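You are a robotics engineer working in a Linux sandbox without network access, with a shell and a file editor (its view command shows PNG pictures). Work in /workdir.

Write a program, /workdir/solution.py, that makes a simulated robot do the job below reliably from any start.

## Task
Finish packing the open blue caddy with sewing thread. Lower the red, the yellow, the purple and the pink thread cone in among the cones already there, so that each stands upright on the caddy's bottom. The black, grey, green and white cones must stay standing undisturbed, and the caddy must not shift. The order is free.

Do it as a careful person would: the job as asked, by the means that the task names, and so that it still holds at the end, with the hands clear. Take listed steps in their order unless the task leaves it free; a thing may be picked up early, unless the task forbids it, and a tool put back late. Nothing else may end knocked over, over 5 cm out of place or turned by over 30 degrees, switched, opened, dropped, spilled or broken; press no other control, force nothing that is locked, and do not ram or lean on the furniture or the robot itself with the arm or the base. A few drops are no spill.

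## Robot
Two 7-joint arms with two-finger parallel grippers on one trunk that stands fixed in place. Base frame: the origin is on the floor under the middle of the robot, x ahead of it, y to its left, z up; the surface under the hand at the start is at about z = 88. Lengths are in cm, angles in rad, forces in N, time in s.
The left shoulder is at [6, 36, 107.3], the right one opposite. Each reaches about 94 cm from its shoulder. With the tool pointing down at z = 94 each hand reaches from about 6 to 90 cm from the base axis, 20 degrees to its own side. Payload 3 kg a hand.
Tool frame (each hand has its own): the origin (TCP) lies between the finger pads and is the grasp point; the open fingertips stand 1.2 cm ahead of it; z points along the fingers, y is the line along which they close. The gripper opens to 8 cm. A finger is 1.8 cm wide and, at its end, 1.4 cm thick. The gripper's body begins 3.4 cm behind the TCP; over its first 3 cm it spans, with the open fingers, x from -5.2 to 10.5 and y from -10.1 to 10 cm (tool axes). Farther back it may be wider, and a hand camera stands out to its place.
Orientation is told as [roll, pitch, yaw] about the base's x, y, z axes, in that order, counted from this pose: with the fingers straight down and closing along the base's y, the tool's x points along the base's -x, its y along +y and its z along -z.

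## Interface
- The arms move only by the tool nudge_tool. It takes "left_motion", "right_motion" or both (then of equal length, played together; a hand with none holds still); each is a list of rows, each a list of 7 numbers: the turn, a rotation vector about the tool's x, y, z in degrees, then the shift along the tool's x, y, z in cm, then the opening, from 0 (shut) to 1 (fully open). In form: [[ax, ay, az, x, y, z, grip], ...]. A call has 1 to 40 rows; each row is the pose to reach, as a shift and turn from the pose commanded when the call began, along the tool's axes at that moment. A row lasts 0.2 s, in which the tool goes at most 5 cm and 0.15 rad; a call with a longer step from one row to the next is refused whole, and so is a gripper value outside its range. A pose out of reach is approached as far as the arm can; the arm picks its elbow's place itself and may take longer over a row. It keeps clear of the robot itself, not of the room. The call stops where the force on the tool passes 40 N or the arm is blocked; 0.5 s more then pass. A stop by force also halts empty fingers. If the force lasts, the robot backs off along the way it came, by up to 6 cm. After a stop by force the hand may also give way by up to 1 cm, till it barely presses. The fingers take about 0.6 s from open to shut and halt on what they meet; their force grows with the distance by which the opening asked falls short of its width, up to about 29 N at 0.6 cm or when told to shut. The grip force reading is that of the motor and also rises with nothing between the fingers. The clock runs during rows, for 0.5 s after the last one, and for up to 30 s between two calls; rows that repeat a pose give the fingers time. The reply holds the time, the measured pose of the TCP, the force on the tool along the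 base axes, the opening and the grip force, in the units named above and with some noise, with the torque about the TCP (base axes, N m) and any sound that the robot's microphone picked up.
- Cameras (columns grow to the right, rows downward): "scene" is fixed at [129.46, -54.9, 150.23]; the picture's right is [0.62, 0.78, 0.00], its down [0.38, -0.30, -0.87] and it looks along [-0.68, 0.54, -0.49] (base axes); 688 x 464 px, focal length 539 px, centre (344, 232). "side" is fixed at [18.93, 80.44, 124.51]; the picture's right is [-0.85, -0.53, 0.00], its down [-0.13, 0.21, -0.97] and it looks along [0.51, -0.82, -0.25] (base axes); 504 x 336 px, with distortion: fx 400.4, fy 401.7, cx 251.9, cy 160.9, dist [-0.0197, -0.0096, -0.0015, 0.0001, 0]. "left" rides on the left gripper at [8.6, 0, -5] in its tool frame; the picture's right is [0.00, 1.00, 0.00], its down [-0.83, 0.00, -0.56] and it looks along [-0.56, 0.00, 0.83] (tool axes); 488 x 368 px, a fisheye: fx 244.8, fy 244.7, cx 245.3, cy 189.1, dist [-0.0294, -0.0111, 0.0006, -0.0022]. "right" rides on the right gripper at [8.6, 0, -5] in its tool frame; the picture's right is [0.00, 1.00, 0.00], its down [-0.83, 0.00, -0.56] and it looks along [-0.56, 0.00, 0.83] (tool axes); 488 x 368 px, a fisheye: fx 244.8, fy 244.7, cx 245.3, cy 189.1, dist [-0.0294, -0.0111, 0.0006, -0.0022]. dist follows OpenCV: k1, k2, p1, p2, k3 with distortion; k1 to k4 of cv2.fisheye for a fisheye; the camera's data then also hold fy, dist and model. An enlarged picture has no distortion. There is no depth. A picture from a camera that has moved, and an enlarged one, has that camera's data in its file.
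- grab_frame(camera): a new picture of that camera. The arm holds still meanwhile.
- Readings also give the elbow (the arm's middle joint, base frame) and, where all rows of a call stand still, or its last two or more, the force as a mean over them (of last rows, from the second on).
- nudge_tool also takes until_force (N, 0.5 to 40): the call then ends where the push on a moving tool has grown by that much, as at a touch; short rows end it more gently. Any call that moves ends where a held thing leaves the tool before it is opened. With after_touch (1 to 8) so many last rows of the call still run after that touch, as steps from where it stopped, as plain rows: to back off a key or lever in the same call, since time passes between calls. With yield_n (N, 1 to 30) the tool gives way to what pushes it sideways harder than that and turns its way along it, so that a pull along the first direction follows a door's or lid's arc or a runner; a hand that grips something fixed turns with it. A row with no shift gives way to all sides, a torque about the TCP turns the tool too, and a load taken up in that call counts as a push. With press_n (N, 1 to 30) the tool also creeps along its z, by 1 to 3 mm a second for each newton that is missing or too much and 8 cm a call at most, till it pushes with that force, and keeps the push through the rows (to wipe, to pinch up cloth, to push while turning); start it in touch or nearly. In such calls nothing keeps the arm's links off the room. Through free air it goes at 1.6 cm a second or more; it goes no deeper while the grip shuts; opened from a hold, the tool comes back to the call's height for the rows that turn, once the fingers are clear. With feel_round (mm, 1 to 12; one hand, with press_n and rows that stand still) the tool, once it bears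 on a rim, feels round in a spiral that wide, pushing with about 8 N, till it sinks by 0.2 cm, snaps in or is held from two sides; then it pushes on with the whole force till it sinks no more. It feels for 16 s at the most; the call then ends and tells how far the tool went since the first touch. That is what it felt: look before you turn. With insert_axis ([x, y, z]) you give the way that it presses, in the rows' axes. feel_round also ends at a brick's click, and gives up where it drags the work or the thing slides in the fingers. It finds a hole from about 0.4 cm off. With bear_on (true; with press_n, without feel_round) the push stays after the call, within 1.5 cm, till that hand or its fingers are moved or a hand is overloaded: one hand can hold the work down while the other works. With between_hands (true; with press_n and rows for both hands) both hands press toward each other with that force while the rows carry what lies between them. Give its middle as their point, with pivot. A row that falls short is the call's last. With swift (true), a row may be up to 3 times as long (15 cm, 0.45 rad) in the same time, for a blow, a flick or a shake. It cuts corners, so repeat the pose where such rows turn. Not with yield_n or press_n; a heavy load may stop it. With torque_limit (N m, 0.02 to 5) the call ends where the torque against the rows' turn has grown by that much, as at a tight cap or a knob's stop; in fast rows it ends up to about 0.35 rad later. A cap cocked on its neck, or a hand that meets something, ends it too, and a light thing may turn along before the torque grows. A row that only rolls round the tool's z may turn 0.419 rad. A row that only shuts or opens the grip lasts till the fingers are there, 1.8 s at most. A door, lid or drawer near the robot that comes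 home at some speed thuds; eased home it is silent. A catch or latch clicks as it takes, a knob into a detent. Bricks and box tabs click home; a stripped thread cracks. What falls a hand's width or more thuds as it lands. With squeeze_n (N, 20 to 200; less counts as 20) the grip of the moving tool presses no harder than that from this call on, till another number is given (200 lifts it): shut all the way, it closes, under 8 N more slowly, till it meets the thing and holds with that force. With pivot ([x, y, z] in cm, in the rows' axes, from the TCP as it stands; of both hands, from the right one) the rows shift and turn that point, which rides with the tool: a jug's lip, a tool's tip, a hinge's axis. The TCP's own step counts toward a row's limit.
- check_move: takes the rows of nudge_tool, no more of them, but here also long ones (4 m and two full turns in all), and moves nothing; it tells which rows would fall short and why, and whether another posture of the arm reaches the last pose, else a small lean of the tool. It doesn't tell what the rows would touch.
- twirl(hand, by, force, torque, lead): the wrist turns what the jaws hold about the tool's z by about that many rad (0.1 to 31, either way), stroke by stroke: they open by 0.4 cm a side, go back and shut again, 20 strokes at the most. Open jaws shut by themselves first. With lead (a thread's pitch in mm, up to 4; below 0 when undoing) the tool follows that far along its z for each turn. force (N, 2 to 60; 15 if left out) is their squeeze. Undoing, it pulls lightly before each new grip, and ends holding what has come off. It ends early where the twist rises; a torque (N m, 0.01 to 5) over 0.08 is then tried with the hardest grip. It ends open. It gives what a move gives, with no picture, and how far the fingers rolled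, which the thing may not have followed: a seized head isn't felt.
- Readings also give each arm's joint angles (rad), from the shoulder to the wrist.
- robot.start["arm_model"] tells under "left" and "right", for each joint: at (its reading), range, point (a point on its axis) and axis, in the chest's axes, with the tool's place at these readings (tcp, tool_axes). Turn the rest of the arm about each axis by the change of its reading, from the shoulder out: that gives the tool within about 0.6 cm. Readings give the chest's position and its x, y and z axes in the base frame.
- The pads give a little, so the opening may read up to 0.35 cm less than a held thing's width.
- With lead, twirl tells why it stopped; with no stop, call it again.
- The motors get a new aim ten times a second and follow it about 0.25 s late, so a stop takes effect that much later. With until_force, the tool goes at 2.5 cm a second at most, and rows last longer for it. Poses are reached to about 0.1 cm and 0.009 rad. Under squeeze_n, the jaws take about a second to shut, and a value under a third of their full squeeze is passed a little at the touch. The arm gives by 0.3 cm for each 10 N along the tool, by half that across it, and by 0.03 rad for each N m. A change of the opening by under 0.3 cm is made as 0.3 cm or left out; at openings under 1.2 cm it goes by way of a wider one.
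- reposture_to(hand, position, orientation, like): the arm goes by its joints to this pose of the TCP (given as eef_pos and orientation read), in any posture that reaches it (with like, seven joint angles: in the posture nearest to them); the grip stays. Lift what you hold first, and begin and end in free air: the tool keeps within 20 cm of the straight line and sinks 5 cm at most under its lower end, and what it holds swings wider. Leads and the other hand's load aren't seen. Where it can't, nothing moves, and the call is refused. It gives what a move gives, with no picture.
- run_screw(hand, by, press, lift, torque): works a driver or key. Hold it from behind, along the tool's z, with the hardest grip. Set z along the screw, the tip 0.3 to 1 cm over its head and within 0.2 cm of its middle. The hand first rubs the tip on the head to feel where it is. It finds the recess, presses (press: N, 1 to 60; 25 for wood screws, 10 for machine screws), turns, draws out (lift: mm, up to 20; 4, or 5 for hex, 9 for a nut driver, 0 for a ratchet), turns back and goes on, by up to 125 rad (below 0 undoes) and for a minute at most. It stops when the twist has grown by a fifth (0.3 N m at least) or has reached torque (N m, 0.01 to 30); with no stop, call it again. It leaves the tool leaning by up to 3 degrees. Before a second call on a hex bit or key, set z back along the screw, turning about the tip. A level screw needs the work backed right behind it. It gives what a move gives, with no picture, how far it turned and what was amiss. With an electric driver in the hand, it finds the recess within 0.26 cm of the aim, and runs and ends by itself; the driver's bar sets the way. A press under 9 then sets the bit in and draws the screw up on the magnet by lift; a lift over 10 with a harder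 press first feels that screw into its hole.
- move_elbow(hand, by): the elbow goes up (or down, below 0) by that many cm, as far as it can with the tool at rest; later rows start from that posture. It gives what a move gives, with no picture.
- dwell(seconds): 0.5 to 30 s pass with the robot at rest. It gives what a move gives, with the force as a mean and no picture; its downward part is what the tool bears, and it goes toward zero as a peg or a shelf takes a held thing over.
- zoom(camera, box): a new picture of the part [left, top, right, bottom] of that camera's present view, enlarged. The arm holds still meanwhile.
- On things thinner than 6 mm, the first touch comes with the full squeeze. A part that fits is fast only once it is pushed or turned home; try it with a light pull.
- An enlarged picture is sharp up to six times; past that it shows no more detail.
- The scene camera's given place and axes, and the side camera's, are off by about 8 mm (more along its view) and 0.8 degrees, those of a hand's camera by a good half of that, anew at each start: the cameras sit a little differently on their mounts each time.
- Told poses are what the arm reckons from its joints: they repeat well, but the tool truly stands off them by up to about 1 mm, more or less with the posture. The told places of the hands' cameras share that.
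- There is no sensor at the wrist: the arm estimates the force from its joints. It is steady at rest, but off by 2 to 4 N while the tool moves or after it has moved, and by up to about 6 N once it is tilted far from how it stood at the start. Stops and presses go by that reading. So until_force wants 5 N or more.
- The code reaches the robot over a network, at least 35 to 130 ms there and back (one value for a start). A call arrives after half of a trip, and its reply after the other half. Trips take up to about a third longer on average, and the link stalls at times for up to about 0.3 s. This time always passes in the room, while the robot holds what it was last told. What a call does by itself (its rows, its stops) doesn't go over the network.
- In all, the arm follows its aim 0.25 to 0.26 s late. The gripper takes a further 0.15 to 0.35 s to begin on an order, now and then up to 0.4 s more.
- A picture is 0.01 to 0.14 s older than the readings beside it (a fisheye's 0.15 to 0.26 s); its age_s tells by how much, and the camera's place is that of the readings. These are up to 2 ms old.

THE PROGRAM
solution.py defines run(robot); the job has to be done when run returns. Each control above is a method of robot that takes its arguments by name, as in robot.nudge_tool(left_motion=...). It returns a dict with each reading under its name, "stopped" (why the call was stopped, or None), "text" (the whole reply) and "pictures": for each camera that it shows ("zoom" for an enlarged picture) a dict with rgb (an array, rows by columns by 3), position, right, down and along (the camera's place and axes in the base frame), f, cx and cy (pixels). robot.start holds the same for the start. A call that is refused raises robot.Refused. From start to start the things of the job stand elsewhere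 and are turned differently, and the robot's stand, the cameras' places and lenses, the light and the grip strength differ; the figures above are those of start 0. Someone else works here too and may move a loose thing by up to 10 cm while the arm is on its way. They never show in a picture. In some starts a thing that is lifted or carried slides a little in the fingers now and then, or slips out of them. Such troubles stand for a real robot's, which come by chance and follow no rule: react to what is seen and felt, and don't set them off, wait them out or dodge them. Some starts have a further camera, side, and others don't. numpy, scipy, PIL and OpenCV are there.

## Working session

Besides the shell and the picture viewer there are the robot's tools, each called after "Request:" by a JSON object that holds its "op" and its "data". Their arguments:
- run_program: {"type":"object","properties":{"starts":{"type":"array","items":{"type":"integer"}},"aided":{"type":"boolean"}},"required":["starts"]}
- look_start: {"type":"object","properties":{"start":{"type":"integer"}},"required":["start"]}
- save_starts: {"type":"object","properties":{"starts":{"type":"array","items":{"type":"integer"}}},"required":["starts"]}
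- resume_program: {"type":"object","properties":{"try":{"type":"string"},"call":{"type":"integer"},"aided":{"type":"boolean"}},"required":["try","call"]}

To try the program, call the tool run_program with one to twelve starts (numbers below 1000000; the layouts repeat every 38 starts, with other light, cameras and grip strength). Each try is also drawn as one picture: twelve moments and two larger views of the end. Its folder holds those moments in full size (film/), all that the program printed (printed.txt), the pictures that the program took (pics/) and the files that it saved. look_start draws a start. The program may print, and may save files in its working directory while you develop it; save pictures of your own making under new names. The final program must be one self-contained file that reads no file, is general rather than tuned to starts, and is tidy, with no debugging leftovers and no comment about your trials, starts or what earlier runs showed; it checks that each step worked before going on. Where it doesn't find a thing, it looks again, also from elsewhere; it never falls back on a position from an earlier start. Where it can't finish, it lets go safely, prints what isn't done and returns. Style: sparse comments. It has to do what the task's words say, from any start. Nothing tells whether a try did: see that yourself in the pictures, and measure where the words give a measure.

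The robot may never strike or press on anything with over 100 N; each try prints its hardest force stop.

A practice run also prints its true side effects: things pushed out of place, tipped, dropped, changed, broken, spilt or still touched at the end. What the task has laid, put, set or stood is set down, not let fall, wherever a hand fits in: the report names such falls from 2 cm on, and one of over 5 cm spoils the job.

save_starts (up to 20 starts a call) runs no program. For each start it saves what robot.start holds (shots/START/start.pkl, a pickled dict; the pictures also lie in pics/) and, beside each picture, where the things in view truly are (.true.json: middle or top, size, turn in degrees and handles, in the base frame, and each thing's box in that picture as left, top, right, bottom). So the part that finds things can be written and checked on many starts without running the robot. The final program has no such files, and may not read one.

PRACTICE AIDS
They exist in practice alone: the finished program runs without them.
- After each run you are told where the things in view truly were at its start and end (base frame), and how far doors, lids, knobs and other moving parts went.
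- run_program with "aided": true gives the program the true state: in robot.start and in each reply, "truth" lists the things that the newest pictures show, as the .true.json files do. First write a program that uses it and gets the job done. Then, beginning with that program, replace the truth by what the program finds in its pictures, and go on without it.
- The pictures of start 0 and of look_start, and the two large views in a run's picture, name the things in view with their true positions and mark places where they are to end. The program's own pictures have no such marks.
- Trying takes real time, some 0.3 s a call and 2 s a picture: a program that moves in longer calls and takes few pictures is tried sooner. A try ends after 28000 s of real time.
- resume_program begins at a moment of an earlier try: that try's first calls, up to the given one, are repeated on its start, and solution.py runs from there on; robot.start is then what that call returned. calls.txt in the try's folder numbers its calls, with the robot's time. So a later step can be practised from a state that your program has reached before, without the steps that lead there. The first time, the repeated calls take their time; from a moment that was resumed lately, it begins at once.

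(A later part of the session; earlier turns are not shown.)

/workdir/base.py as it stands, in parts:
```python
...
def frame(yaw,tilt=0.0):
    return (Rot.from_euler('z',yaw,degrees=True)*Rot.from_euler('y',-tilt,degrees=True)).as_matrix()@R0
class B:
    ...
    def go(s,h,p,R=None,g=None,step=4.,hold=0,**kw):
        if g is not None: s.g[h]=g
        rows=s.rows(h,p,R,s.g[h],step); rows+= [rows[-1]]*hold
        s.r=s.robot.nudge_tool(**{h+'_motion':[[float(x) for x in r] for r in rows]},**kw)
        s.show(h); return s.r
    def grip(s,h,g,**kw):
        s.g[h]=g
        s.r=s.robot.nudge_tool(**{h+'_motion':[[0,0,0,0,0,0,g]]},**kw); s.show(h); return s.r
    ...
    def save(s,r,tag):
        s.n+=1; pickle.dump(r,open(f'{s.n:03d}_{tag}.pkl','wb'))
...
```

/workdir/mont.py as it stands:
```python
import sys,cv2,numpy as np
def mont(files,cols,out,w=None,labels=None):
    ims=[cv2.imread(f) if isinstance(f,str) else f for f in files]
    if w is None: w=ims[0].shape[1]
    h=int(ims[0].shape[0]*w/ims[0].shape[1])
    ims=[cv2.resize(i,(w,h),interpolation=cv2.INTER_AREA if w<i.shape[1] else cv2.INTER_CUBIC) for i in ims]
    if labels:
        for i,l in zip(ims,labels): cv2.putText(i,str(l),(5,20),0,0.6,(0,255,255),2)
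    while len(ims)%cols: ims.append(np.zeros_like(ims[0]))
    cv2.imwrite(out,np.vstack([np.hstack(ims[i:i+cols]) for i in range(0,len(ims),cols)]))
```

Request:
{"op": "run_program", "data": {"starts": [6], "aided": true}}

```text
start 6: the program ran to its end; ended at 85 s after 68 calls; force stops 2, the hardest at 46 N; side effects: none; picture: runs/004_start6/film.png
truly, at the start (base frame, cm): thread cone middle [61.2, 16.9, 93.7], turned -173.0 degrees; room caddy top [75.0, -6.5, 88.3], turned -90.0 degrees; thread cone middle [83.8, 27.3, 93.7], turned -140.0 degrees; thread cone middle [63.7, -34.0, 93.7], turned 49.0 degrees; thread cone middle [79.8, -36.4, 93.7], turned -85.0 degrees; thread cone middle [81.5, 4.0, 94.1], turned 180.0 degrees; thread cone middle [81.5, -17.0, 94.1], turned 180.0 degrees; thread cone middle [68.5, 4.0, 94.1], turned 180.0 degrees; thread cone middle [68.5, -17.0, 94.1], turned 180.0 degrees; laundry list pad middle [68.0, -48.0, 88.4], turned -86.0 degrees; room caddy middle [75.0, -6.5, 93.0], turned -90.0 degrees; film sleeve middle [75.0, 45.0, 88.0], its own corners [[85.0, 58.0, 88.0], [65.0, 58.0, 88.0], [65.0, 32.0, 88.0], [85.0, 32.0, 88.0]], 100% lying open; bag sealer timer dial middle [96.8, 30.0, 91.2], turned to -80.0 degrees (shut -80.0, open 80.0); ink pad middle [74.0, -66.0, 88.6], turned -90.0 degrees
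truly, at the end (base frame, cm): thread cone middle [61.2, 16.9, 93.7], turned -173.0 degrees; room caddy top [75.2, -6.1, 88.3], turned -91.0 degrees; thread cone middle [83.8, 27.3, 93.7], turned -140.0 degrees; thread cone middle [62.2, -27.7, 93.7], turned 51.0 degrees; thread cone middle [79.8, -36.4, 93.7], turned -85.0 degrees; thread cone middle [81.8, 4.3, 94.1], turned 179.0 degrees; thread cone middle [81.6, -16.7, 94.1], turned 179.0 degrees; thread cone middle [68.8, 4.5, 94.1], turned 179.0 degrees; thread cone middle [68.5, -16.5, 94.1], turned 179.0 degrees; laundry list pad middle [68.0, -48.0, 88.4], turned -86.0 degrees; room caddy middle [75.2, -6.1, 93.0], turned -91.0 degrees; film sleeve middle [75.0, 45.0, 88.0], its own corners [[85.0, 58.0, 88.0], [65.0, 58.0, 88.0], [65.0, 32.0, 88.0], [85.0, 32.0, 88.0]], 100% lying open; bag sealer timer dial middle [96.8, 30.0, 91.2], turned to -80.0 degrees (shut -80.0, open 80.0); ink pad middle [74.0, -66.0, 88.6], turned -90.0 degrees; tickets drawer middle [70.4, 0.0, 69.8], slid to 0.0 (shut 0.0, open 39.0)
truly, parts that move: bag sealer timer dial turns from -80 (shut) to 80 (open) degrees: -80 at the start, -80 to -80 on the way, -80 at the end; tickets drawer slides from 0 (shut) to 390 (open) mm: 0 at the start, 0 to 0 on the way, 0 at the end
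0.004, 0.003, 0.001] F [-0.1, -0.5, -0.8] op 7.99 0.2 q [0.08, 0.091, 0.065, 2.037, -0.003, 1.018, 0.147] None []
LIFT 2.0 30
68.1 right [62.17, -27.86, 103.98] [-0.002, -0.529, -0.003] F [-1.6, 0.3, 1.7] op 7.99 0.0 q [0.059, -0.065, 0.07, 2.429, -0.255, 0.26, 0.365] None []
69.7 right [62.19, -27.76, 97.49] [-0.003, -0.527, 0.005] F [-1.4, -0.6, 2.9] op 7.99 0.1 q [0.044, 0.075, 0.047, 2.45, -0.492, 0.103, 0.56] None []
71.4 right [62.18, -27.76, 97.48] [-0.003, -0.527, 0.005] F [-1.7, -0.1, 2.9] op 4.96 38.5 q [0.044, 0.075, 0.047, 2.45, -0.492, 0.103, 0.562] None []
     cone [62.2, -27.8, 93.8] 0 51.0 [88.0, 99.5]
73.2 right [62.18, -27.76, 109.07] [-0.002, -0.525, -0.004] F [-1.7, 0.2, -1.2] op 4.96 39.1 q [0.066, -0.148, 0.08, 2.377, -0.169, 0.396, 0.291] None []
     cone [62.2, -27.8, 105.3] 0 51.0 [99.6, 111.1]
74.8 right [62.25, -17.87, 109.03] [0.004, -0.522, 0.0] F [-1.0, -0.1, 0.2] op 4.96 38.5 q [0.103, -0.075, 0.216, 2.279, -0.319, 0.457, 0.574] None []
     cone [62.2, -17.9, 105.3] 0 51.0 [99.5, 111.1]
76.2 right [62.17, -27.78, 108.97] [-0.007, -0.518, 0.0] F [-1.5, 0.9, 0.8] op 4.96 39.1 q [0.059, -0.145, 0.087, 2.374, -0.171, 0.405, 0.291] None []
     cone [62.1, -27.8, 105.3] 0 51.0 [99.5, 111.0]
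78.0 right [62.27, -27.74, 98.52] [0.009, -0.53, 0.0] F [-1.5, 0.1, 2.0] op 4.96 39.1 q [0.028, 0.052, 0.073, 2.454, -0.407, 0.117, 0.489] None []
     cone [62.3, -27.7, 94.8] 1 51.0 [89.0, 100.6]
80.4 right [62.18, -27.75, 97.47] [0.002, -0.527, 0.004] F [-2.5, -0.1, 2.3] op 4.96 39.0 q [0.04, 0.075, 0.052, 2.452, -0.475, 0.101, 0.546] stopped in row 9 (right hand): the force on the tool changed by as much as was asked; the commanded pose now lies on the row's line, as far along as the tool got []
     cone [62.2, -27.8, 93.8] 0 51.0 [88.0, 99.5]
time: 80.4
left_eef_pos: [62.53, 19.49, 109.81]
left_orientation: [0.0, 0.0, 0.0]
left_contact_force: [-0.1, 0.3, 1.0]
left_ft_torque: [-0.02, -0.05, 0.06]
left_opening: 7.99
left_gripper_force: 0.0
l
81.8 right [62.19, -27.74, 97.48] [-0.004, -0.518, 0.005] F [-1.7, -0.5, 1.8] op 5.66 0.1 q [0.038, 0.073, 0.058, 2.449, -0.459, 0.115, 0.532] None []
     cone [62.2, -27.7, 93.7] 0 51.0 [88.0, 99.5]
83.0 right [62.19, -27.74, 97.48] [-0.004, -0.519, -0.004] F [-1.5, -0.7, 1.6] op 7.99 0.0 q [0.044, 0.073, 0.051, 2.447, -0.476, 0.119, 0.557] None []
84.6 right [62.18, -27.76, 104.0] [0.002, -0.525, 0.003] F [-1.7, -0.8, -0.3] op 7.99 0.0 q [0.045, -0.065, 0.089, 2.429, -0.229, 0.262, 0.335] None []
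```

```bash
cd /workdir; sed -e 's/ q \[[^]]*\]//' runs/004_start6/printed.txt | cut -c1-330 | head -120
```

```text
1.0 right [63.73, -33.97, 110.07] [0.0, 0.002, -0.002] F [-1.1, 0.4, 1.5] op 7.99 0.1 None []
depth -0.6
2.9 right [63.79, -34.01, 100.68] [0.016, -0.005, 0.002] F [-3.6, -0.3, 16.4] op 7.99 0.0 None []
4.5 right [63.9, -34.06, 100.97] [0.003, -0.007, 0.005] F [-1.2, -1.0, 18.8] op 0.0 28.2 None []
     cone [63.4, -30.6, 94.4] 20 52.0 [87.6, 101.3]
6.4 right [63.9, -34.06, 100.93] [0.003, -0.007, 0.007] F [-1.4, 1.1, 1.6] op 7.99 0.1 None []
     cone [63.1, -28.0, 93.7] 0 50.0 [88.0, 99.5]
depth -0.2
8.0 right [63.29, -27.41, 100.97] [0.052, -0.016, -0.002] F [0.2, 4.8, 38.3] op 7.99 0.3 None []
9.0 right [63.47, -27.36, 100.98] [0.061, -0.015, -0.003] F [0.1, 0.2, 1.2] op 5.18 3.5 stopped in row 1 (right hand): the force on the tool passed its limit at 46 N (the readings are from after the stop); the commanded pose is now the measured one []
     cone [63.0, -28.1, 93.8] 0 50.0 [88.0, 99.6]
9.9 right [63.49, -27.48, 101.19] [0.056, -0.017, -0.003] F [-0.6, -0.3, 0.2] op 7.99 0.0 None []
     cone [63.1, -28.1, 93.7] 0 50.0 [88.0, 99.5]
depth 0.6
11.1 right [63.07, -28.02, 98.84] [-0.002, -0.002, -0.003] F [-0.7, 0.4, 2.3] op 7.99 0.1 None []
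13.0 right [63.07, -28.05, 98.85] [0.0, -0.002, -0.003] F [-0.2, 0.6, 1.9] op 4.59 38.6 None []
     cone [63.1, -28.1, 93.8] 0 50.0 [88.0, 99.5]
14.2 right [63.07, -28.05, 98.85] [0.0, -0.002, -0.003] F [-0.1, 0.9, 1.8] op 7.96 0.0 None []
     cone [63.1, -28.1, 93.7] 0 50.0 [88.0, 99.5]
depth 1.0
15.2 right [63.11, -28.17, 98.51] [0.0, -0.002, -0.003] F [-0.2, 1.6, 2.5] op 7.96 0.1 None []
17.1 right [63.1, -28.14, 98.52] [-0.002, -0.002, 0.004] F [-0.6, 1.5, 2.2] op 4.62 38.3 None []
     cone [63.0, -28.1, 93.8] 0 50.0 [88.0, 99.5]
18.2 right [63.1, -28.14, 98.52] [-0.002, -0.002, 0.004] F [-0.5, 1.4, 2.1] op 7.99 0.1 None []
     cone [63.0, -28.1, 93.7] 0 50.0 [88.0, 99.5]
depth 1.5
19.2 right [63.0, -28.1, 97.98] [-0.002, -0.002, 0.004] F [-0.2, 0.2, 2.7] op 7.99 0.0 None []
20.9 right [62.99, -28.1, 98.0] [-0.003, 0.004, -0.005] F [-0.7, 0.3, 1.7] op 4.77 38.4 None []
     cone [63.0, -28.1, 93.8] 0 50.0 [88.0, 99.5]
22.1 right [62.99, -28.1, 98.01] [-0.003, 0.004, -0.005] F [-0.4, 0.4, 1.7] op 7.96 0.0 None []
     cone [63.0, -28.1, 93.7] 0 50.0 [88.0, 99.5]
depth 2.0
23.1 right [62.97, -28.08, 97.49] [0.0, -0.004, 0.004] F [0.0, -0.8, 2.5] op 7.96 0.0 None []
24.9 right [62.97, -28.09, 97.51] [0.0, -0.005, 0.004] F [0.2, -0.8, 2.5] op 4.88 39.0 None []
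     cone [63.0, -28.1, 93.8] 0 50.0 [88.0, 99.5]
26.3 right [62.97, -28.09, 97.5] [0.0, -0.005, 0.004] F [0.2, -0.5, 2.4] op 7.99 0.0 None []
     cone [63.0, -28.1, 93.7] 0 50.0 [88.0, 99.5]
depth 2.5
27.3 right [63.05, -28.06, 96.98] [-0.001, 0.004, 0.004] F [-1.1, 0.0, 2.8] op 7.99 0.1 None []
29.0 right [63.05, -28.06, 96.97] [0.005, 0.005, -0.002] F [-0.8, 1.0, 1.6] op 5.0 39.1 None []
     cone [63.0, -28.1, 93.8] 0 50.0 [88.0, 99.5]
30.2 right [63.05, -28.06, 96.98] [0.005, 0.005, -0.002] F [-0.7, 1.1, 1.5] op 7.99 0.0 None []
     cone [63.0, -28.1, 93.7] 0 50.0 [88.0, 99.5]
depth 2.9
31.2 right [62.98, -28.17, 96.58] [-0.004, 0.002, -0.002] F [0.5, 1.0, 1.8] op 7.99 0.0 None []
32.8 right [62.98, -28.13, 96.58] [-0.004, 0.003, -0.002] F [0.4, 1.0, 1.9] op 5.0 39.4 None []
     cone [63.0, -28.1, 93.8] 0 50.0 [88.0, 99.5]
34.0 right [62.98, -28.13, 96.58] [-0.004, 0.003, -0.002] F [0.4, 0.8, 1.9] op 7.99 0.1 None []
     cone [63.0, -28.1, 93.7] 0 50.0 [88.0, 99.5]
LIFT 2.4 0
35.6 right [62.93, -28.13, 104.03] [-0.002, -0.004, -0.002] F [-1.9, 0.7, 0.3] op 7.99 0.1 None []
37.2 right [63.04, -28.06, 97.11] [-0.002, -0.002, 0.007] F [-0.1, -0.6, 1.1] op 7.99 0.0 None []
39.0 right [63.04, -28.06, 97.12] [0.005, 0.0, 0.007] F [-0.2, 0.4, 1.8] op 4.96 39.6 None []
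     cone [63.0, -28.1, 93.8] 0 50.0 [88.0, 99.5]
40.4 right [62.98, -28.1, 105.35] [-0.002, -0.003, -0.002] F [-0.4, 0.3, -0.1] op 2.52 0.0 stopped in row 5 (right hand): the held thing left the tool; the commanded pose is now the measured one []
     cone [62.2, -27.9, 93.7] 0 51.0 [88.0, 99.5]
42.0 right [62.99, -18.1, 108.6] [-0.005, -0.003, -0.003] F [0.1, -0.7, 0.4] op 0.0 30.7 None []
     cone [68.5, -16.5, 94.1] 0 179.0 [88.4, 99.9]
43.4 right [62.98, -28.06, 108.6] [0.005, 0.0, 0.0] F [-0.1, 0.7, 1.3] op 0.0 30.3 None []
     cone [62.2, -27.9, 93.7] 0 51.0 [88.0, 99.5]
45.3 right [63.28, -28.15, 100.73] [0.002, -0.007, 0.0] F [-1.3, 1.0, 5.4] op 0.0 30.1 stopped in row 6 (right hand): the force on the tool passed its limit at 45 N (the readings are from after the stop); the commanded pose is now the measured one []
     cone [62.2, -27.9, 93.7] 0 51.0 [88.0, 99.5]
46.4 right [63.35, -28.13, 100.75] [0.002, -0.007, 0.0] F [-0.9, -0.1, 2.4] op 0.0 30.2 stopped in row 2 (right hand): the force on the tool changed by as much as was asked; the commanded pose now lies on the row's line, as far along as the tool got []
     cone [62.2, -27.9, 93.7] 0 51.0 [88.0, 99.5]
time: 46.4
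left_eef_pos: [62.56, 19.49, 109.83]
left_orientation: [0.0, 0.0, 0.0]
left_contact_force: [-0.2, -0.3, -0.2]
left_ft_torque: [0.0, -0.06, 0.04]
left_opening: 7.99
left_gripper_force: 0.1
l
47.8 right [63.29, -28.15, 100.76] [0.002, -0.007, 0.0] F [-1.4, 0.5, 1.2] op 5.66 0.0 None []
     cone [62.2, -27.9, 93.7] 0 51.0 [88.0, 99.5]
48.8 right [63.29, -28.16, 100.77] [0.002, -0.007, 0.0] F [-1.5, 0.4, 1.1] op 7.99 0.1 None []
50.0 right [62.16, -27.89, 103.97] [0.002, -0.007, 0.0] F [-0.8, -0.5, 0.5] op 7.99 0.1 None []
LIFT -0.2 0
51.0 right [62.15, -27.88, 103.96] [-0.002, 0.002, 0.0] F [0.4, 0.0, 0.8] op 7.99 0.1 None []
52.3 right [62.22, -27.86, 99.76] [-0.002, 0.002, 0.0] F [-0.7, -0.2, 2.0] op 7.99 0.1 None []
54.0 right [62.22, -27.87, 99.88] [-0.005, 0.0, 0.0] F [-1.9, -0.6, 3.7] op 2.52 39.4 None []
     cone [62.2, -27.9, 93.8] 0 51.0 [88.0, 99.5]
55.8 right [62.25, -28.06, 111.05] [0.004, 0.003, 0.0] F [-0.5, -0.8, -1.6] op 2.52 39.4 None []
     cone [62.2, -28.0, 104.9] 1 51.0 [99.1, 110.7]
57.4 right [62.25, -17.85, 111.23] [0.002, 0.003, -0.002] F [-1.4, -1.6, -1.6] op 2.52 39.4 None []
     cone [62.2, -17.8, 105.1] 1 51.0 [99.3, 110.9]
58.7 right [62.17, -27.91, 111.18] [-0.003, 0.0, 0.002] F [-0.3, 1.1, 0.2] op 2.52 39.1 None []
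     cone [62.2, -27.9, 105.1] 0 51.0 [99.3, 110.8]
60.5 right [62.22, -27.88, 100.75] [-0.002, -0.007, 0.002] F [-0.5, 0.6, 0.0] op 2.52 39.3 None []
     cone [62.2, -27.8, 94.6] 1 51.0 [88.8, 100.4]
62.6 right [62.24, -27.88, 99.91] [0.007, -0.005, 0.002] F [0.0, 0.7, 1.9] op 2.52 38.8 stopped in row 7 (right hand): the force on the tool changed by as much as was asked; the commanded pose now lies on the row's line, as far along as the tool got []
     cone [62.2, -27.8, 93.8] 1 51.0 [88.0, 99.6]
time: 62.6
left_eef_pos: [62.55, 19.48, 109.84]
left_orientation: [0.0, 0.002, 0.0]
left_contact_force: [0.8, -0.6, 0.1]
left_ft_torque: [-0.04, -0.06, 0.03]
left_opening: 7.99
left_gripper_force: 0.1
63.7 right [62.25, -27.88, 99.92] [0.004, 0.003, 0.001] F [0.0, 0.6, 2.3] op 5.62 0.0 None []
     cone [62.2, -27.8, 93.7] 0 51.0 [88.0, 99.5]
64.9 right [62.25, -27.88, 99.92] [0.004, 0.003, 0.001] F [0.0, 0.5, 2.3] op 7.99 0.1 None []
66.3 right [62.21, -27.77, 103.99] [0.004, 0.003, 0.001] F [-0.1, -0.5, -0.8] op 7.99 0.2 None []
LIFT 2.0 30
68.1 right [62.17, -27.86, 103.98] [-0.002, -0.529, -0.003] F [-1.6, 0.3, 1.7] op 7.99 0.0 None []
69.7 right [62.19, -27.76, 97.49] [-0.003, -0.527, 0.005] F [-1.4, -0.6, 2.9] op 7.99 0.1 None []
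71.4 right [62.18, -27.76, 97.48] [-0.003, -0.527, 0.005] F [-1.7, -0.1, 2.9] op 4.96 38.5 None []
     cone [62.2, -27.8, 93.8] 0 51.0 [88.0, 99.5]
73.2 right [62.18, -27.76, 109.07] [-0.002, -0.525, -0.004] F [-1.7, 0.2, -1.2] op 4.96 39.1 None []
     cone [62.2, -27.8, 105.3] 0 51.0 [99.6, 111.1]
74.8 right [62.25, -17.87, 109.03] [0.004, -0.522, 0.0] F [-1.0, -0.1, 0.2] op 4.96 38.5 None []
     cone [62.2, -17.9, 105.3] 0 51.0 [99.5, 111.1]
76.2 right [62.17, -27.78, 108.97] [-0.007, -0.518, 0.0] F [-1.5, 0.9, 0.8] op 4.96 39.1 None []
     cone [62.1, -27.8, 105.3] 0 51.0 [99.5, 111.0]
78.0 right [62.27, -27.74, 98.52] [0.009, -0.53, 0.0] F [-1.5, 0.1, 2.0] op 4.96 39.1 None []
     cone [62.3, -27.7, 94.8] 1 51.0 [89.0, 100.6]
80.4 right [62.18, -27.75, 97.47] [0.002, -0.527, 0.004] F [-2.5, -0.1, 2.3] op 4.96 39.0 stopped in row 9 (right hand): the force on the tool changed by as much as was asked; the commanded pose now lies on the row's line, as far along as the tool got []
     cone [62.2, -27.8, 93.8] 0 51.0 [88.0, 99.5]
time: 80.4
left_eef_pos: [62.53, 19.49, 109.81]
left_orientation: [0.0, 0.0, 0.0]
```

View /workdir/runs/004_start6/film.png

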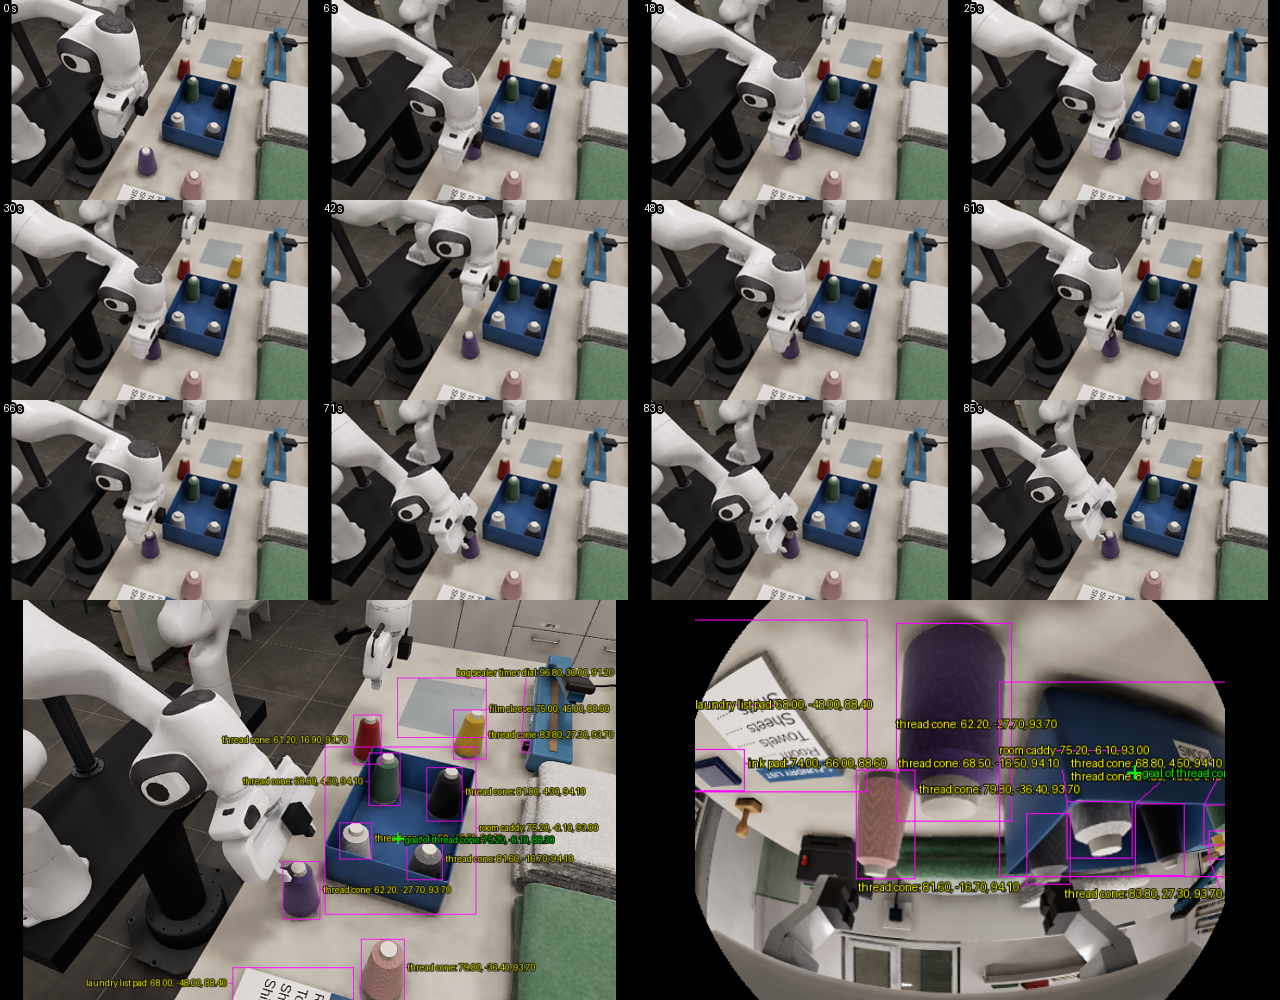

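```bash
cd /workdir; python3 -c "
import pickle,glob
from mont import *
ims=[];lab=[]
for f in sorted(glob.glob('runs/004_start6/*.pkl')):
    r=pickle.load(open(f,'rb'))
    print(f,list(r), [t['centre'] for t in r['truth'] if t['name']=='thread cone' and t['centre'][1]<-20])
    for p in r['pictures'].values(): ims.append(cv2.resize(p['rgb'][...,::-1],(488,368))); lab.append(f[-14:])
mont(ims,4,'v/a.png',488,lab)
"
```

```text
runs/004_start6/001_above.pkl ['stopped', 'text', 'taken', 'truth', 'pictures'] [[63.7, -34.0, 93.7], [79.8, -36.4, 93.7]]
runs/004_start6/002_around.pkl ['stopped', 'text', 'taken', 'truth', 'pictures'] [[63.0, -28.1, 93.7], [79.8, -36.4, 93.7]]
runs/004_start6/003_held.pkl ['stopped', 'text', 'taken', 'truth', 'pictures'] [[62.2, -27.9, 93.7], [79.8, -36.4, 93.7]]
runs/004_start6/004_held.pkl ['stopped', 'text', '3.16 times; it has an f, cx and cy of its own', 'truth', 'pictures'] [[62.2, -27.9, 93.7], [79.8, -36.4, 93.7]]
runs/004_start6/005_around.pkl ['stopped', 'text', 'taken', 'truth', 'pictures'] [[62.2, -27.9, 93.7], [79.8, -36.4, 93.7]]
runs/004_start6/006_held.pkl ['stopped', 'text', 'taken', 'truth', 'pictures'] [[62.2, -28.0, 104.9], [79.8, -36.4, 93.7]]
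runs/004_start6/007_held.pkl ['stopped', 'text', '3.18 times; it has an f, cx and cy of its own', 'truth', 'pictures'] [[62.2, -28.0, 105.0], [79.8, -36.4, 93.7]]
runs/004_start6/008_around.pkl ['stopped', 'text', 'taken', 'truth', 'pictures'] [[62.2, -27.8, 93.7], [79.8, -36.4, 93.7]]
runs/004_start6/009_held.pkl ['stopped', 'text', 'taken', 'truth', 'pictures'] [[62.2, -27.8, 105.4], [79.8, -36.4, 93.7]]
runs/004_start6/010_held.pkl ['stopped', 'text', '3.18 times; it has an f, cx and cy of its own', 'truth', 'pictures'] [[62.2, -27.8, 105.4], [79.8, -36.4, 93.7]]
```

View /workdir/v/a.png

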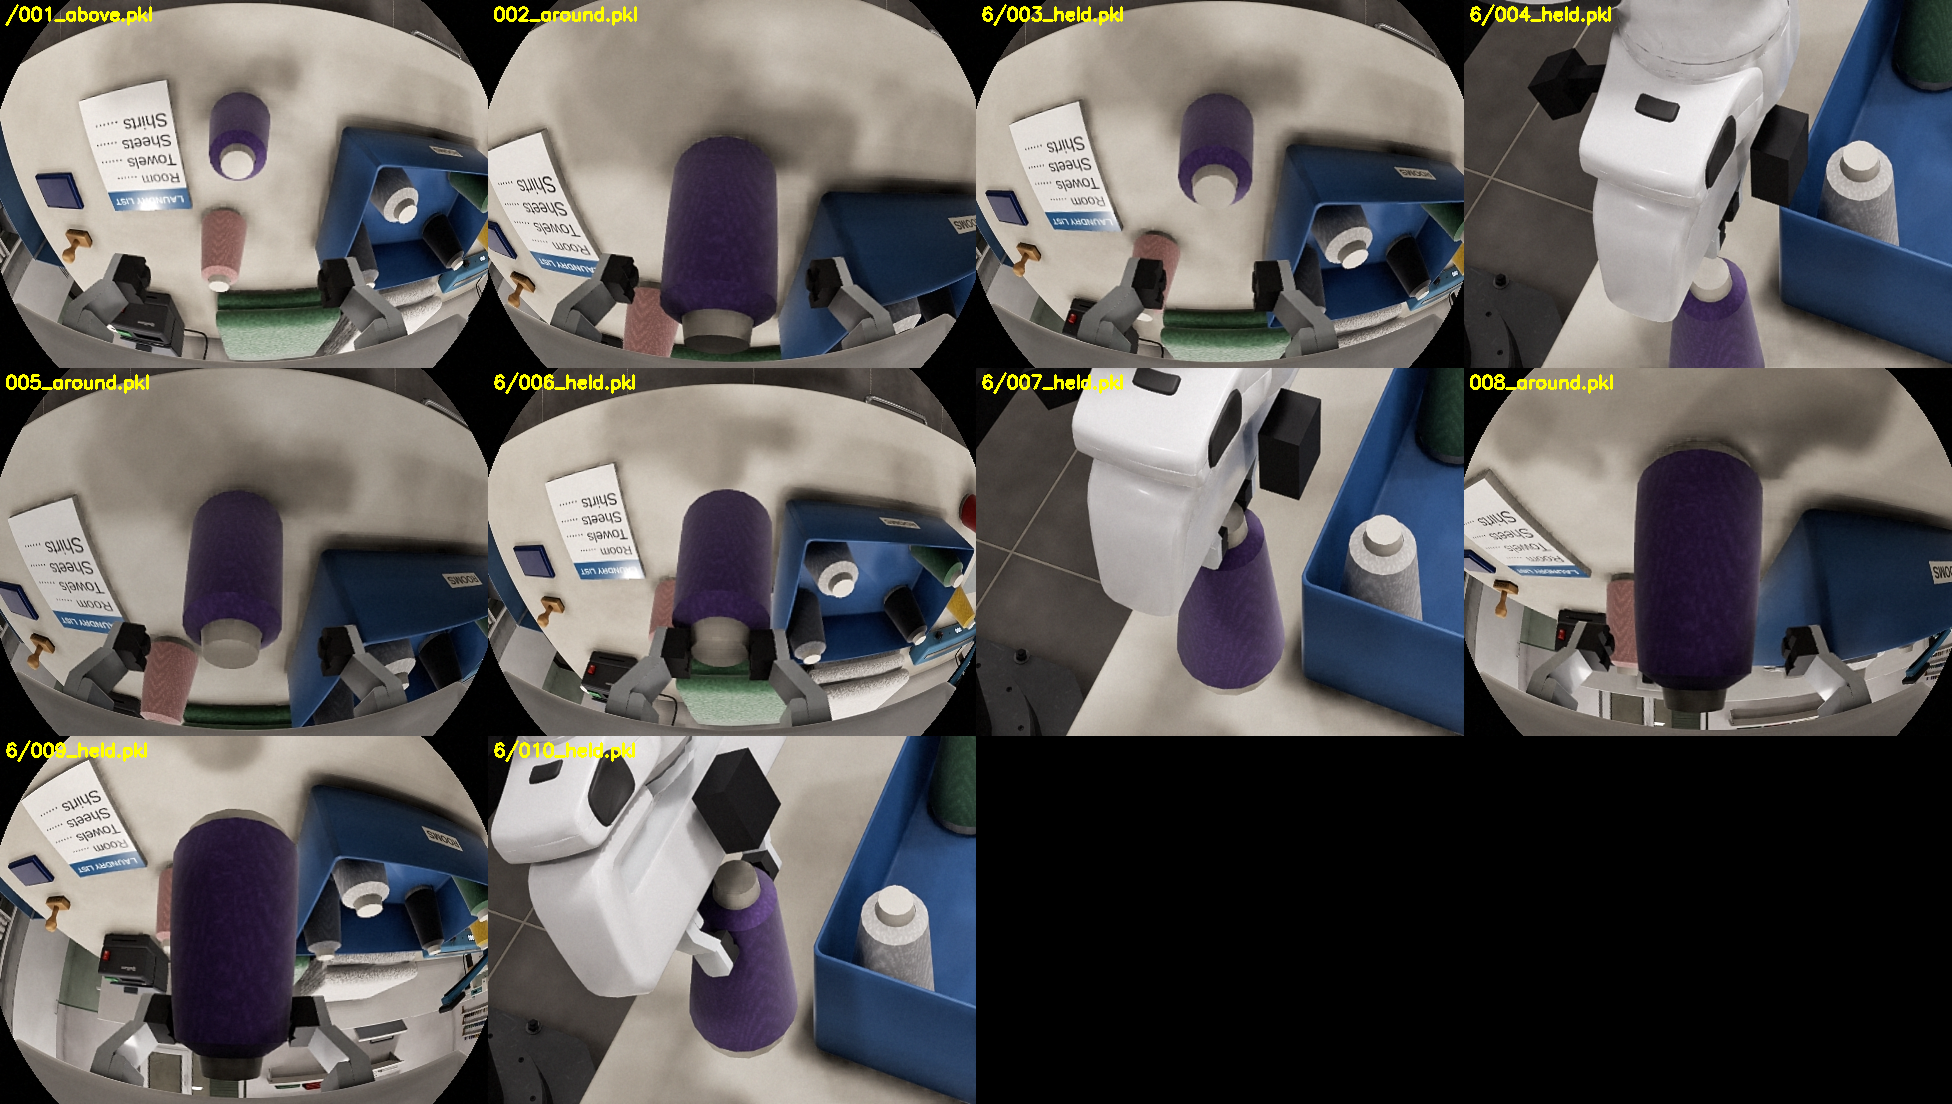

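```bash
cd /workdir; cat > camlib.py <<'E'
import numpy as np, cv2
def project(c,P):
    d=np.asarray(P,float)-c['position']
    x,y,z=d@c['right'],d@c['down'],d@c['along']
    if c.get('model')=='fisheye':
        r=np.hypot(x,y)+1e-9; t=np.arctan2(r,z); k=c['dist']; t2=t*t
        s=t*(1+t2*(k[0]+t2*(k[1]+t2*(k[2]+t2*k[3]))))/r
        u,v=x*s,y*s
    else:
        u,v=x/z,y/z
        if 'dist' in c:
            k1,k2,p1,p2,k3=c['dist']; r2=u*u+v*v; g=1+r2*(k1+r2*(k2+r2*k3))
            u,v=u*g+2*p1*u*v+p2*(r2+2*u*u),v*g+p1*(r2+2*v*v)+2*p2*u*v
    return np.stack([c['cx']+c['f']*u,c['cy']+c.get('fy',c['f'])*v],-1)
E
cat > prof.py <<'E'
import pickle
from camlib import *
r=pickle.load(open('runs/003_start1/011_cone.pkl','rb')); c=r['pictures']['zoom']
im=cv2.resize(c['rgb'][...,::-1],None,fx=2,fy=2,interpolation=cv2.INTER_CUBIC)
a=np.linspace(0,2*np.pi,60)
# align on the top disc
top=np.array([72.6,-27.2,99.5]); off=np.array([(1384-900)*688/900,(714-606)*688/900])-project(c,top); print(off,c['f'],np.linalg.norm(top-c['position']))
for rad,z in [(1.12,11.5),(1.25,10.5),(2.1,10.05),(3.0,1.6),(2.8,.9)]:
    P=np.c_[72.6+rad*np.cos(a),-27.2+rad*np.sin(a),88+z+0*a]
    for q in (project(c,P)+off)*2+.5: cv2.circle(im,(int(q[0]),int(q[1])),1,(0,255,0),-1)
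cv2.imwrite('v/a.png',im[:,400:1100])
r=pickle.load(open('runs/004_start6/008_around.pkl','rb')); c=r['pictures']['right']
im2=cv2.resize(c['rgb'][...,::-1],None,fx=2.52,fy=2.52,interpolation=cv2.INTER_CUBIC)
for rad,z in [(1.12,11.5),(1.25,10.5),(2.1,10.05),(3.0,1.6),(2.8,.9),(2.8,0)]:
    P=np.c_[62.2+rad*np.cos(a),-27.8+rad*np.sin(a),88+z+0*a]
    for q in (project(c,P))*2.52+.5: cv2.circle(im2,(int(q[0]),int(q[1])),1,(0,255,0),-1)
cv2.imwrite('v/a.png',np.hstack([im[:927,400:1100],im2[:927]]))
E
python3 prof.py
```

```text
[19.84148533 28.06487567] 3743.8 101.14667270849792
```

View /workdir/v/a.png

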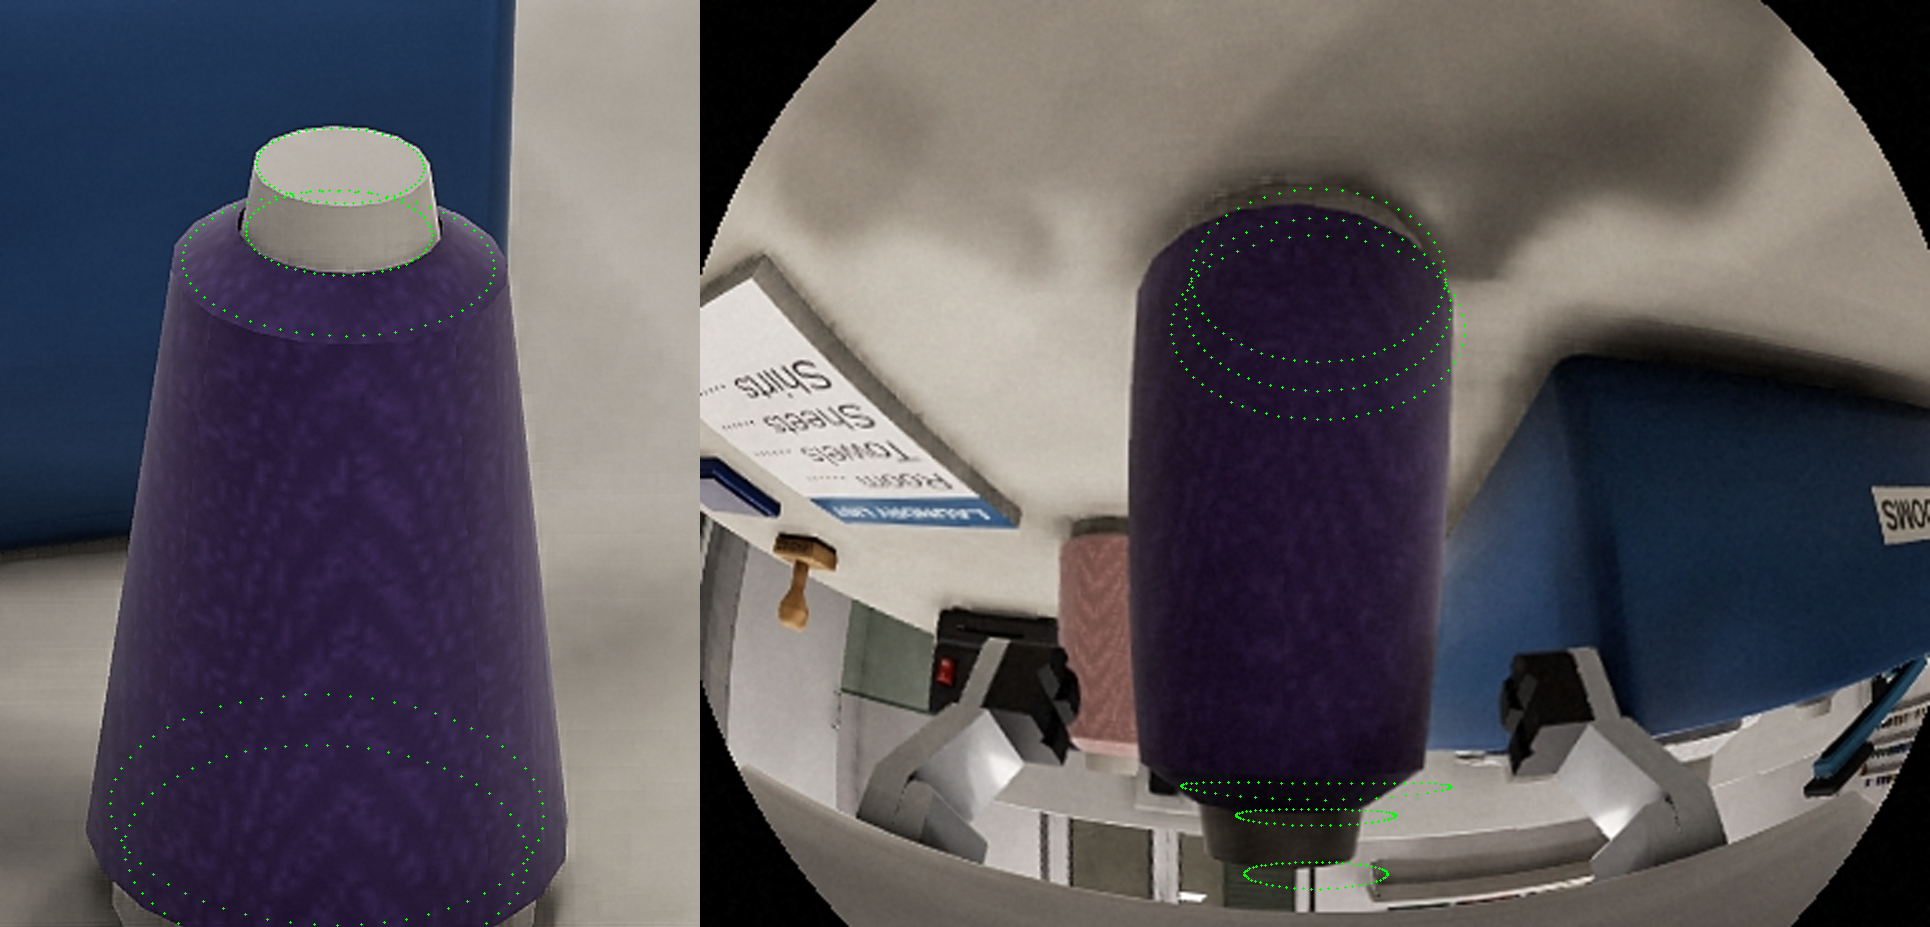

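```bash
cd /workdir; cat > e3.py <<'E'
def tr(b,p,show=True):
    c=[t for t in b.r['truth'] if t['name']=='thread cone']
    t=min(c,key=lambda t:np.hypot(t['centre'][0]-p[0],t['centre'][1]-p[1]))
    if show: print('     cone',t['centre'],t['tilt'],t['yaw'],t['foot_top_z'])
    return t
def run(robot):
    b=B(robot); h='right'
    c=[t['centre'] for t in robot.start['truth'] if t['name']=='thread cone' and t['centre'][2]<94 and t['centre'][1]<0]
    cad=[t['centre'] for t in robot.start['truth'] if t['name']=='room caddy' and 'centre' in t][0]
    b.go('left',[50,42,118],frame(0))
    p=min(c,key=lambda c:c[0])
    for k in range(3):
        for z in (110,102,102,97.2):
            b.go(h,[p[0],p[1],z],frame(0),step=2); p=tr(b,p)['centre']
        b.grip(h,0)
        b.go(h,[p[0],p[1],104],frame(0),step=1); p=tr(b,p)['centre']
        if b.r['stopped'] is None: break
        b.grip(h,1)
    b.go(h,[p[0],p[1],111],frame(0),step=2)
    b.go(h,[cad[0],cad[1],111],frame(0),step=3)
    b.go(h,[cad[0],cad[1],98],frame(0),step=2)
    for dx in np.arange(6.6,8.1,.15):
        q=[cad[0]+dx,cad[1],98]; b.go(h,q,frame(0),step=.5); tr(b,q); print([t['centre'] for t in b.r['truth'] if t['name']=='room caddy' and 'centre' in t])
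    b.go(h,[cad[0]+6.5,cad[1],98],frame(0),step=2)
    for dy in np.arange(3.4,5,.15):
        q=[cad[0]+6.5,cad[1]+dy,97.8]; b.go(h,q,frame(0),step=.5); tr(b,q); tr(b,[q[0],cad[1]+10.5])
    b.go(h,[cad[0],cad[1],98],frame(0),step=2)
    b.go(h,[cad[0],cad[1],96.5],frame(0),step=.2,until_force=6)
    b.grip(h,.7)
    b.go(h,[cad[0],cad[1],112],frame(0),step=2)
    b.grip(h,1)
    b.go(h,[cad[0],cad[1],112],frame(100,0))
    b.save(robot.grab_frame(camera=h),'top')
    b.go(h,[cad[0]-4,cad[1]-2,113],frame(200,-34))
    b.save(robot.grab_frame(camera=h),'top')
    b.save(robot.zoom(camera=h,box=[60,40,430,320]),'top')
E
cat base.py e3.py > solution.py
```

```text
(no output)
```

Request:
{"op": "run_program", "data": {"starts": [20], "aided": true}}

```text
start 20: the program ran to its end; ended at 55 s after 42 calls; force stops 0; side effects: none; picture: runs/005_start20/film.png
truly, at the start (base frame, cm): thread cone middle [55.9, 26.9, 93.7], turned 67.0 degrees; room caddy top [69.3, -2.0, 88.3], turned -90.0 degrees; thread cone middle [88.5, 27.1, 93.7], turned 24.0 degrees; thread cone middle [63.4, -28.3, 93.7], turned 4.0 degrees; thread cone middle [72.8, -22.8, 93.7], turned 32.0 degrees; thread cone middle [75.8, 8.5, 94.1], turned 180.0 degrees; thread cone middle [75.8, -12.5, 94.1], turned 180.0 degrees; thread cone middle [62.8, 8.5, 94.1], turned 180.0 degrees; thread cone middle [62.8, -12.5, 94.1], turned 180.0 degrees; room caddy middle [69.3, -2.0, 93.0], turned -90.0 degrees; laundry list pad middle [68.0, -48.0, 88.4], turned -86.0 degrees; film sleeve middle [75.0, 45.0, 88.0], its own corners [[85.0, 58.0, 88.0], [65.0, 58.0, 88.0], [65.0, 32.0, 88.0], [85.0, 32.0, 88.0]], 100% lying open
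truly, at the end (base frame, cm): thread cone middle [55.9, 26.9, 93.7], turned 67.0 degrees; thread cone middle [88.5, 27.1, 93.7], turned 24.0 degrees; thread cone middle [69.2, -2.0, 94.1], turned 4.0 degrees; thread cone middle [72.8, -22.8, 93.7], turned 32.0 degrees; thread cone middle [75.9, 8.9, 94.1], turned -176.0 degrees; thread cone middle [75.8, -12.5, 94.1], turned 180.0 degrees; thread cone middle [62.8, 8.5, 94.1], turned 180.0 degrees; thread cone middle [62.8, -12.5, 94.1], turned 180.0 degrees; room caddy middle [69.3, -2.0, 93.0], turned -90.0 degrees; film sleeve middle [75.0, 45.0, 88.0], its own corners [[85.0, 58.0, 88.0], [65.0, 58.0, 88.0], [65.0, 32.0, 88.0], [85.0, 32.0, 88.0]], 100% lying open; tickets drawer middle [70.4, 0.0, 69.8], slid to 0.0 (shut 0.0, open 39.0)
truly, parts that move: tickets drawer slides from 0 (shut) to 390 (open) mm: 0 at the start, 0 to 0 on the way, 0 at the end; bag sealer timer dial turns from -80 (shut) to 80 (open) degrees: -80 at the start, -80 to -80 on the way, -80 at the end
9] None []
     cone [75.8, 2.1, 94.3] 1 4.0 [88.4, 100.1]
     cone [75.8, 8.5, 94.1] 0 -180.0 [88.4, 99.9]
35.8 right [75.78, 2.32, 97.89] [0.0, 0.004, 0.0] F [0.9, -0.3, -1.1] op 4.84 44.1 q [0.463, 1.089, 0.112, 0.593, -0.098, 1.464, 0.527] None []
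     cone [75.7, 2.3, 94.4] 1 4.0 [88.6, 100.2]
     cone [75.8, 8.6, 94.2] 0 -179.0 [88.4, 99.9]
36.6 right [75.82, 2.43, 97.7] [0.005, -0.002, -0.002] F [1.9, -0.7, 0.4] op 4.84 43.3 q [0.459, 1.065, 0.115, 0.646, -0.098, 1.431, 0.529] None []
     cone [75.7, 2.4, 94.2] 1 4.0 [88.4, 100.0]
     cone [75.8, 8.7, 94.1] 0 -178.0 [88.4, 99.9]
37.4 right [75.81, 2.66, 97.89] [0.002, 0.002, 0.0] F [-0.2, 1.5, -0.4] op 4.84 43.8 q [0.469, 1.119, 0.112, 0.541, -0.098, 1.485, 0.527] None []
     cone [75.7, 2.6, 94.4] 1 4.0 [88.6, 100.2]
     cone [75.8, 8.9, 94.1] 0 -177.0 [88.4, 99.9]
38.2 right [75.8, 2.65, 97.74] [-0.007, -0.004, 0.0] F [1.1, 1.6, -1.3] op 4.84 44.0 q [0.471, 1.108, 0.108, 0.564, -0.103, 1.473, 0.531] None []
     cone [75.7, 2.6, 94.3] 1 4.0 [88.4, 100.1]
     cone [75.8, 8.9, 94.1] 0 -177.0 [88.4, 99.9]
39.1 right [75.78, 2.92, 97.88] [0.003, 0.0, 0.0] F [-1.0, -1.6, 0.0] op 4.84 43.6 q [0.476, 1.145, 0.11, 0.494, -0.098, 1.503, 0.527] None []
     cone [75.7, 2.9, 94.4] 1 4.0 [88.6, 100.2]
     cone [75.9, 8.9, 94.2] 0 -177.0 [88.4, 99.9]
40.8 right [69.24, -2.03, 97.9] [0.002, 0.002, 0.0] F [1.3, 0.7, -1.4] op 4.84 43.8 q [0.407, 0.618, 0.113, 1.417, -0.072, 1.112, 0.531] None []
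42.4 right [69.32, -1.94, 97.65] [0.0, 0.002, 0.0] F [1.7, 0.4, 1.8] op 4.84 44.1 q [0.407, 0.623, 0.113, 1.414, -0.072, 1.108, 0.532] stopped in row 5 (right hand): the force on the tool changed by as much as was asked; the commanded pose now lies on the row's line, as far along as the tool got []
43.5 right [69.31, -1.94, 97.65] [0.0, 0.002, 0.0] F [1.7, 0.4, 2.0] op 5.64 0.2 q [0.407, 0.623, 0.113, 1.414, -0.072, 1.108, 0.532] None []
45.8 right [69.3, -2.03, 111.99] [0.001, 0.002, 0.0] F [1.8, 2.3, -0.7] op 5.64 0.0 q [0.414, 0.567, 0.119, 1.138, -0.063, 1.44, 0.522] None []
47.0 right [69.29, -2.03, 112.03] [0.001, 0.002, 0.0] F [1.3, 1.6, -0.5] op 8.0 0.1 q [0.414, 0.567, 0.119, 1.136, -0.063, 1.442, 0.522] None []
50.6 right [69.32, -1.99, 111.94] [0.002, 0.004, 1.749] F [-0.2, 0.2, 0.0] op 8.0 0.1 q [0.258, 0.593, 0.361, 1.127, -0.204, 1.456, -1.162] None []
54.5 right [65.32, -4.04, 113.0] [-0.002, 0.604, -2.796] F [2.6, -0.5, 1.8] op 8.0 0.0 q [-0.031, 0.117, 0.539, 2.005, -0.319, 0.456, -2.754] None []
```

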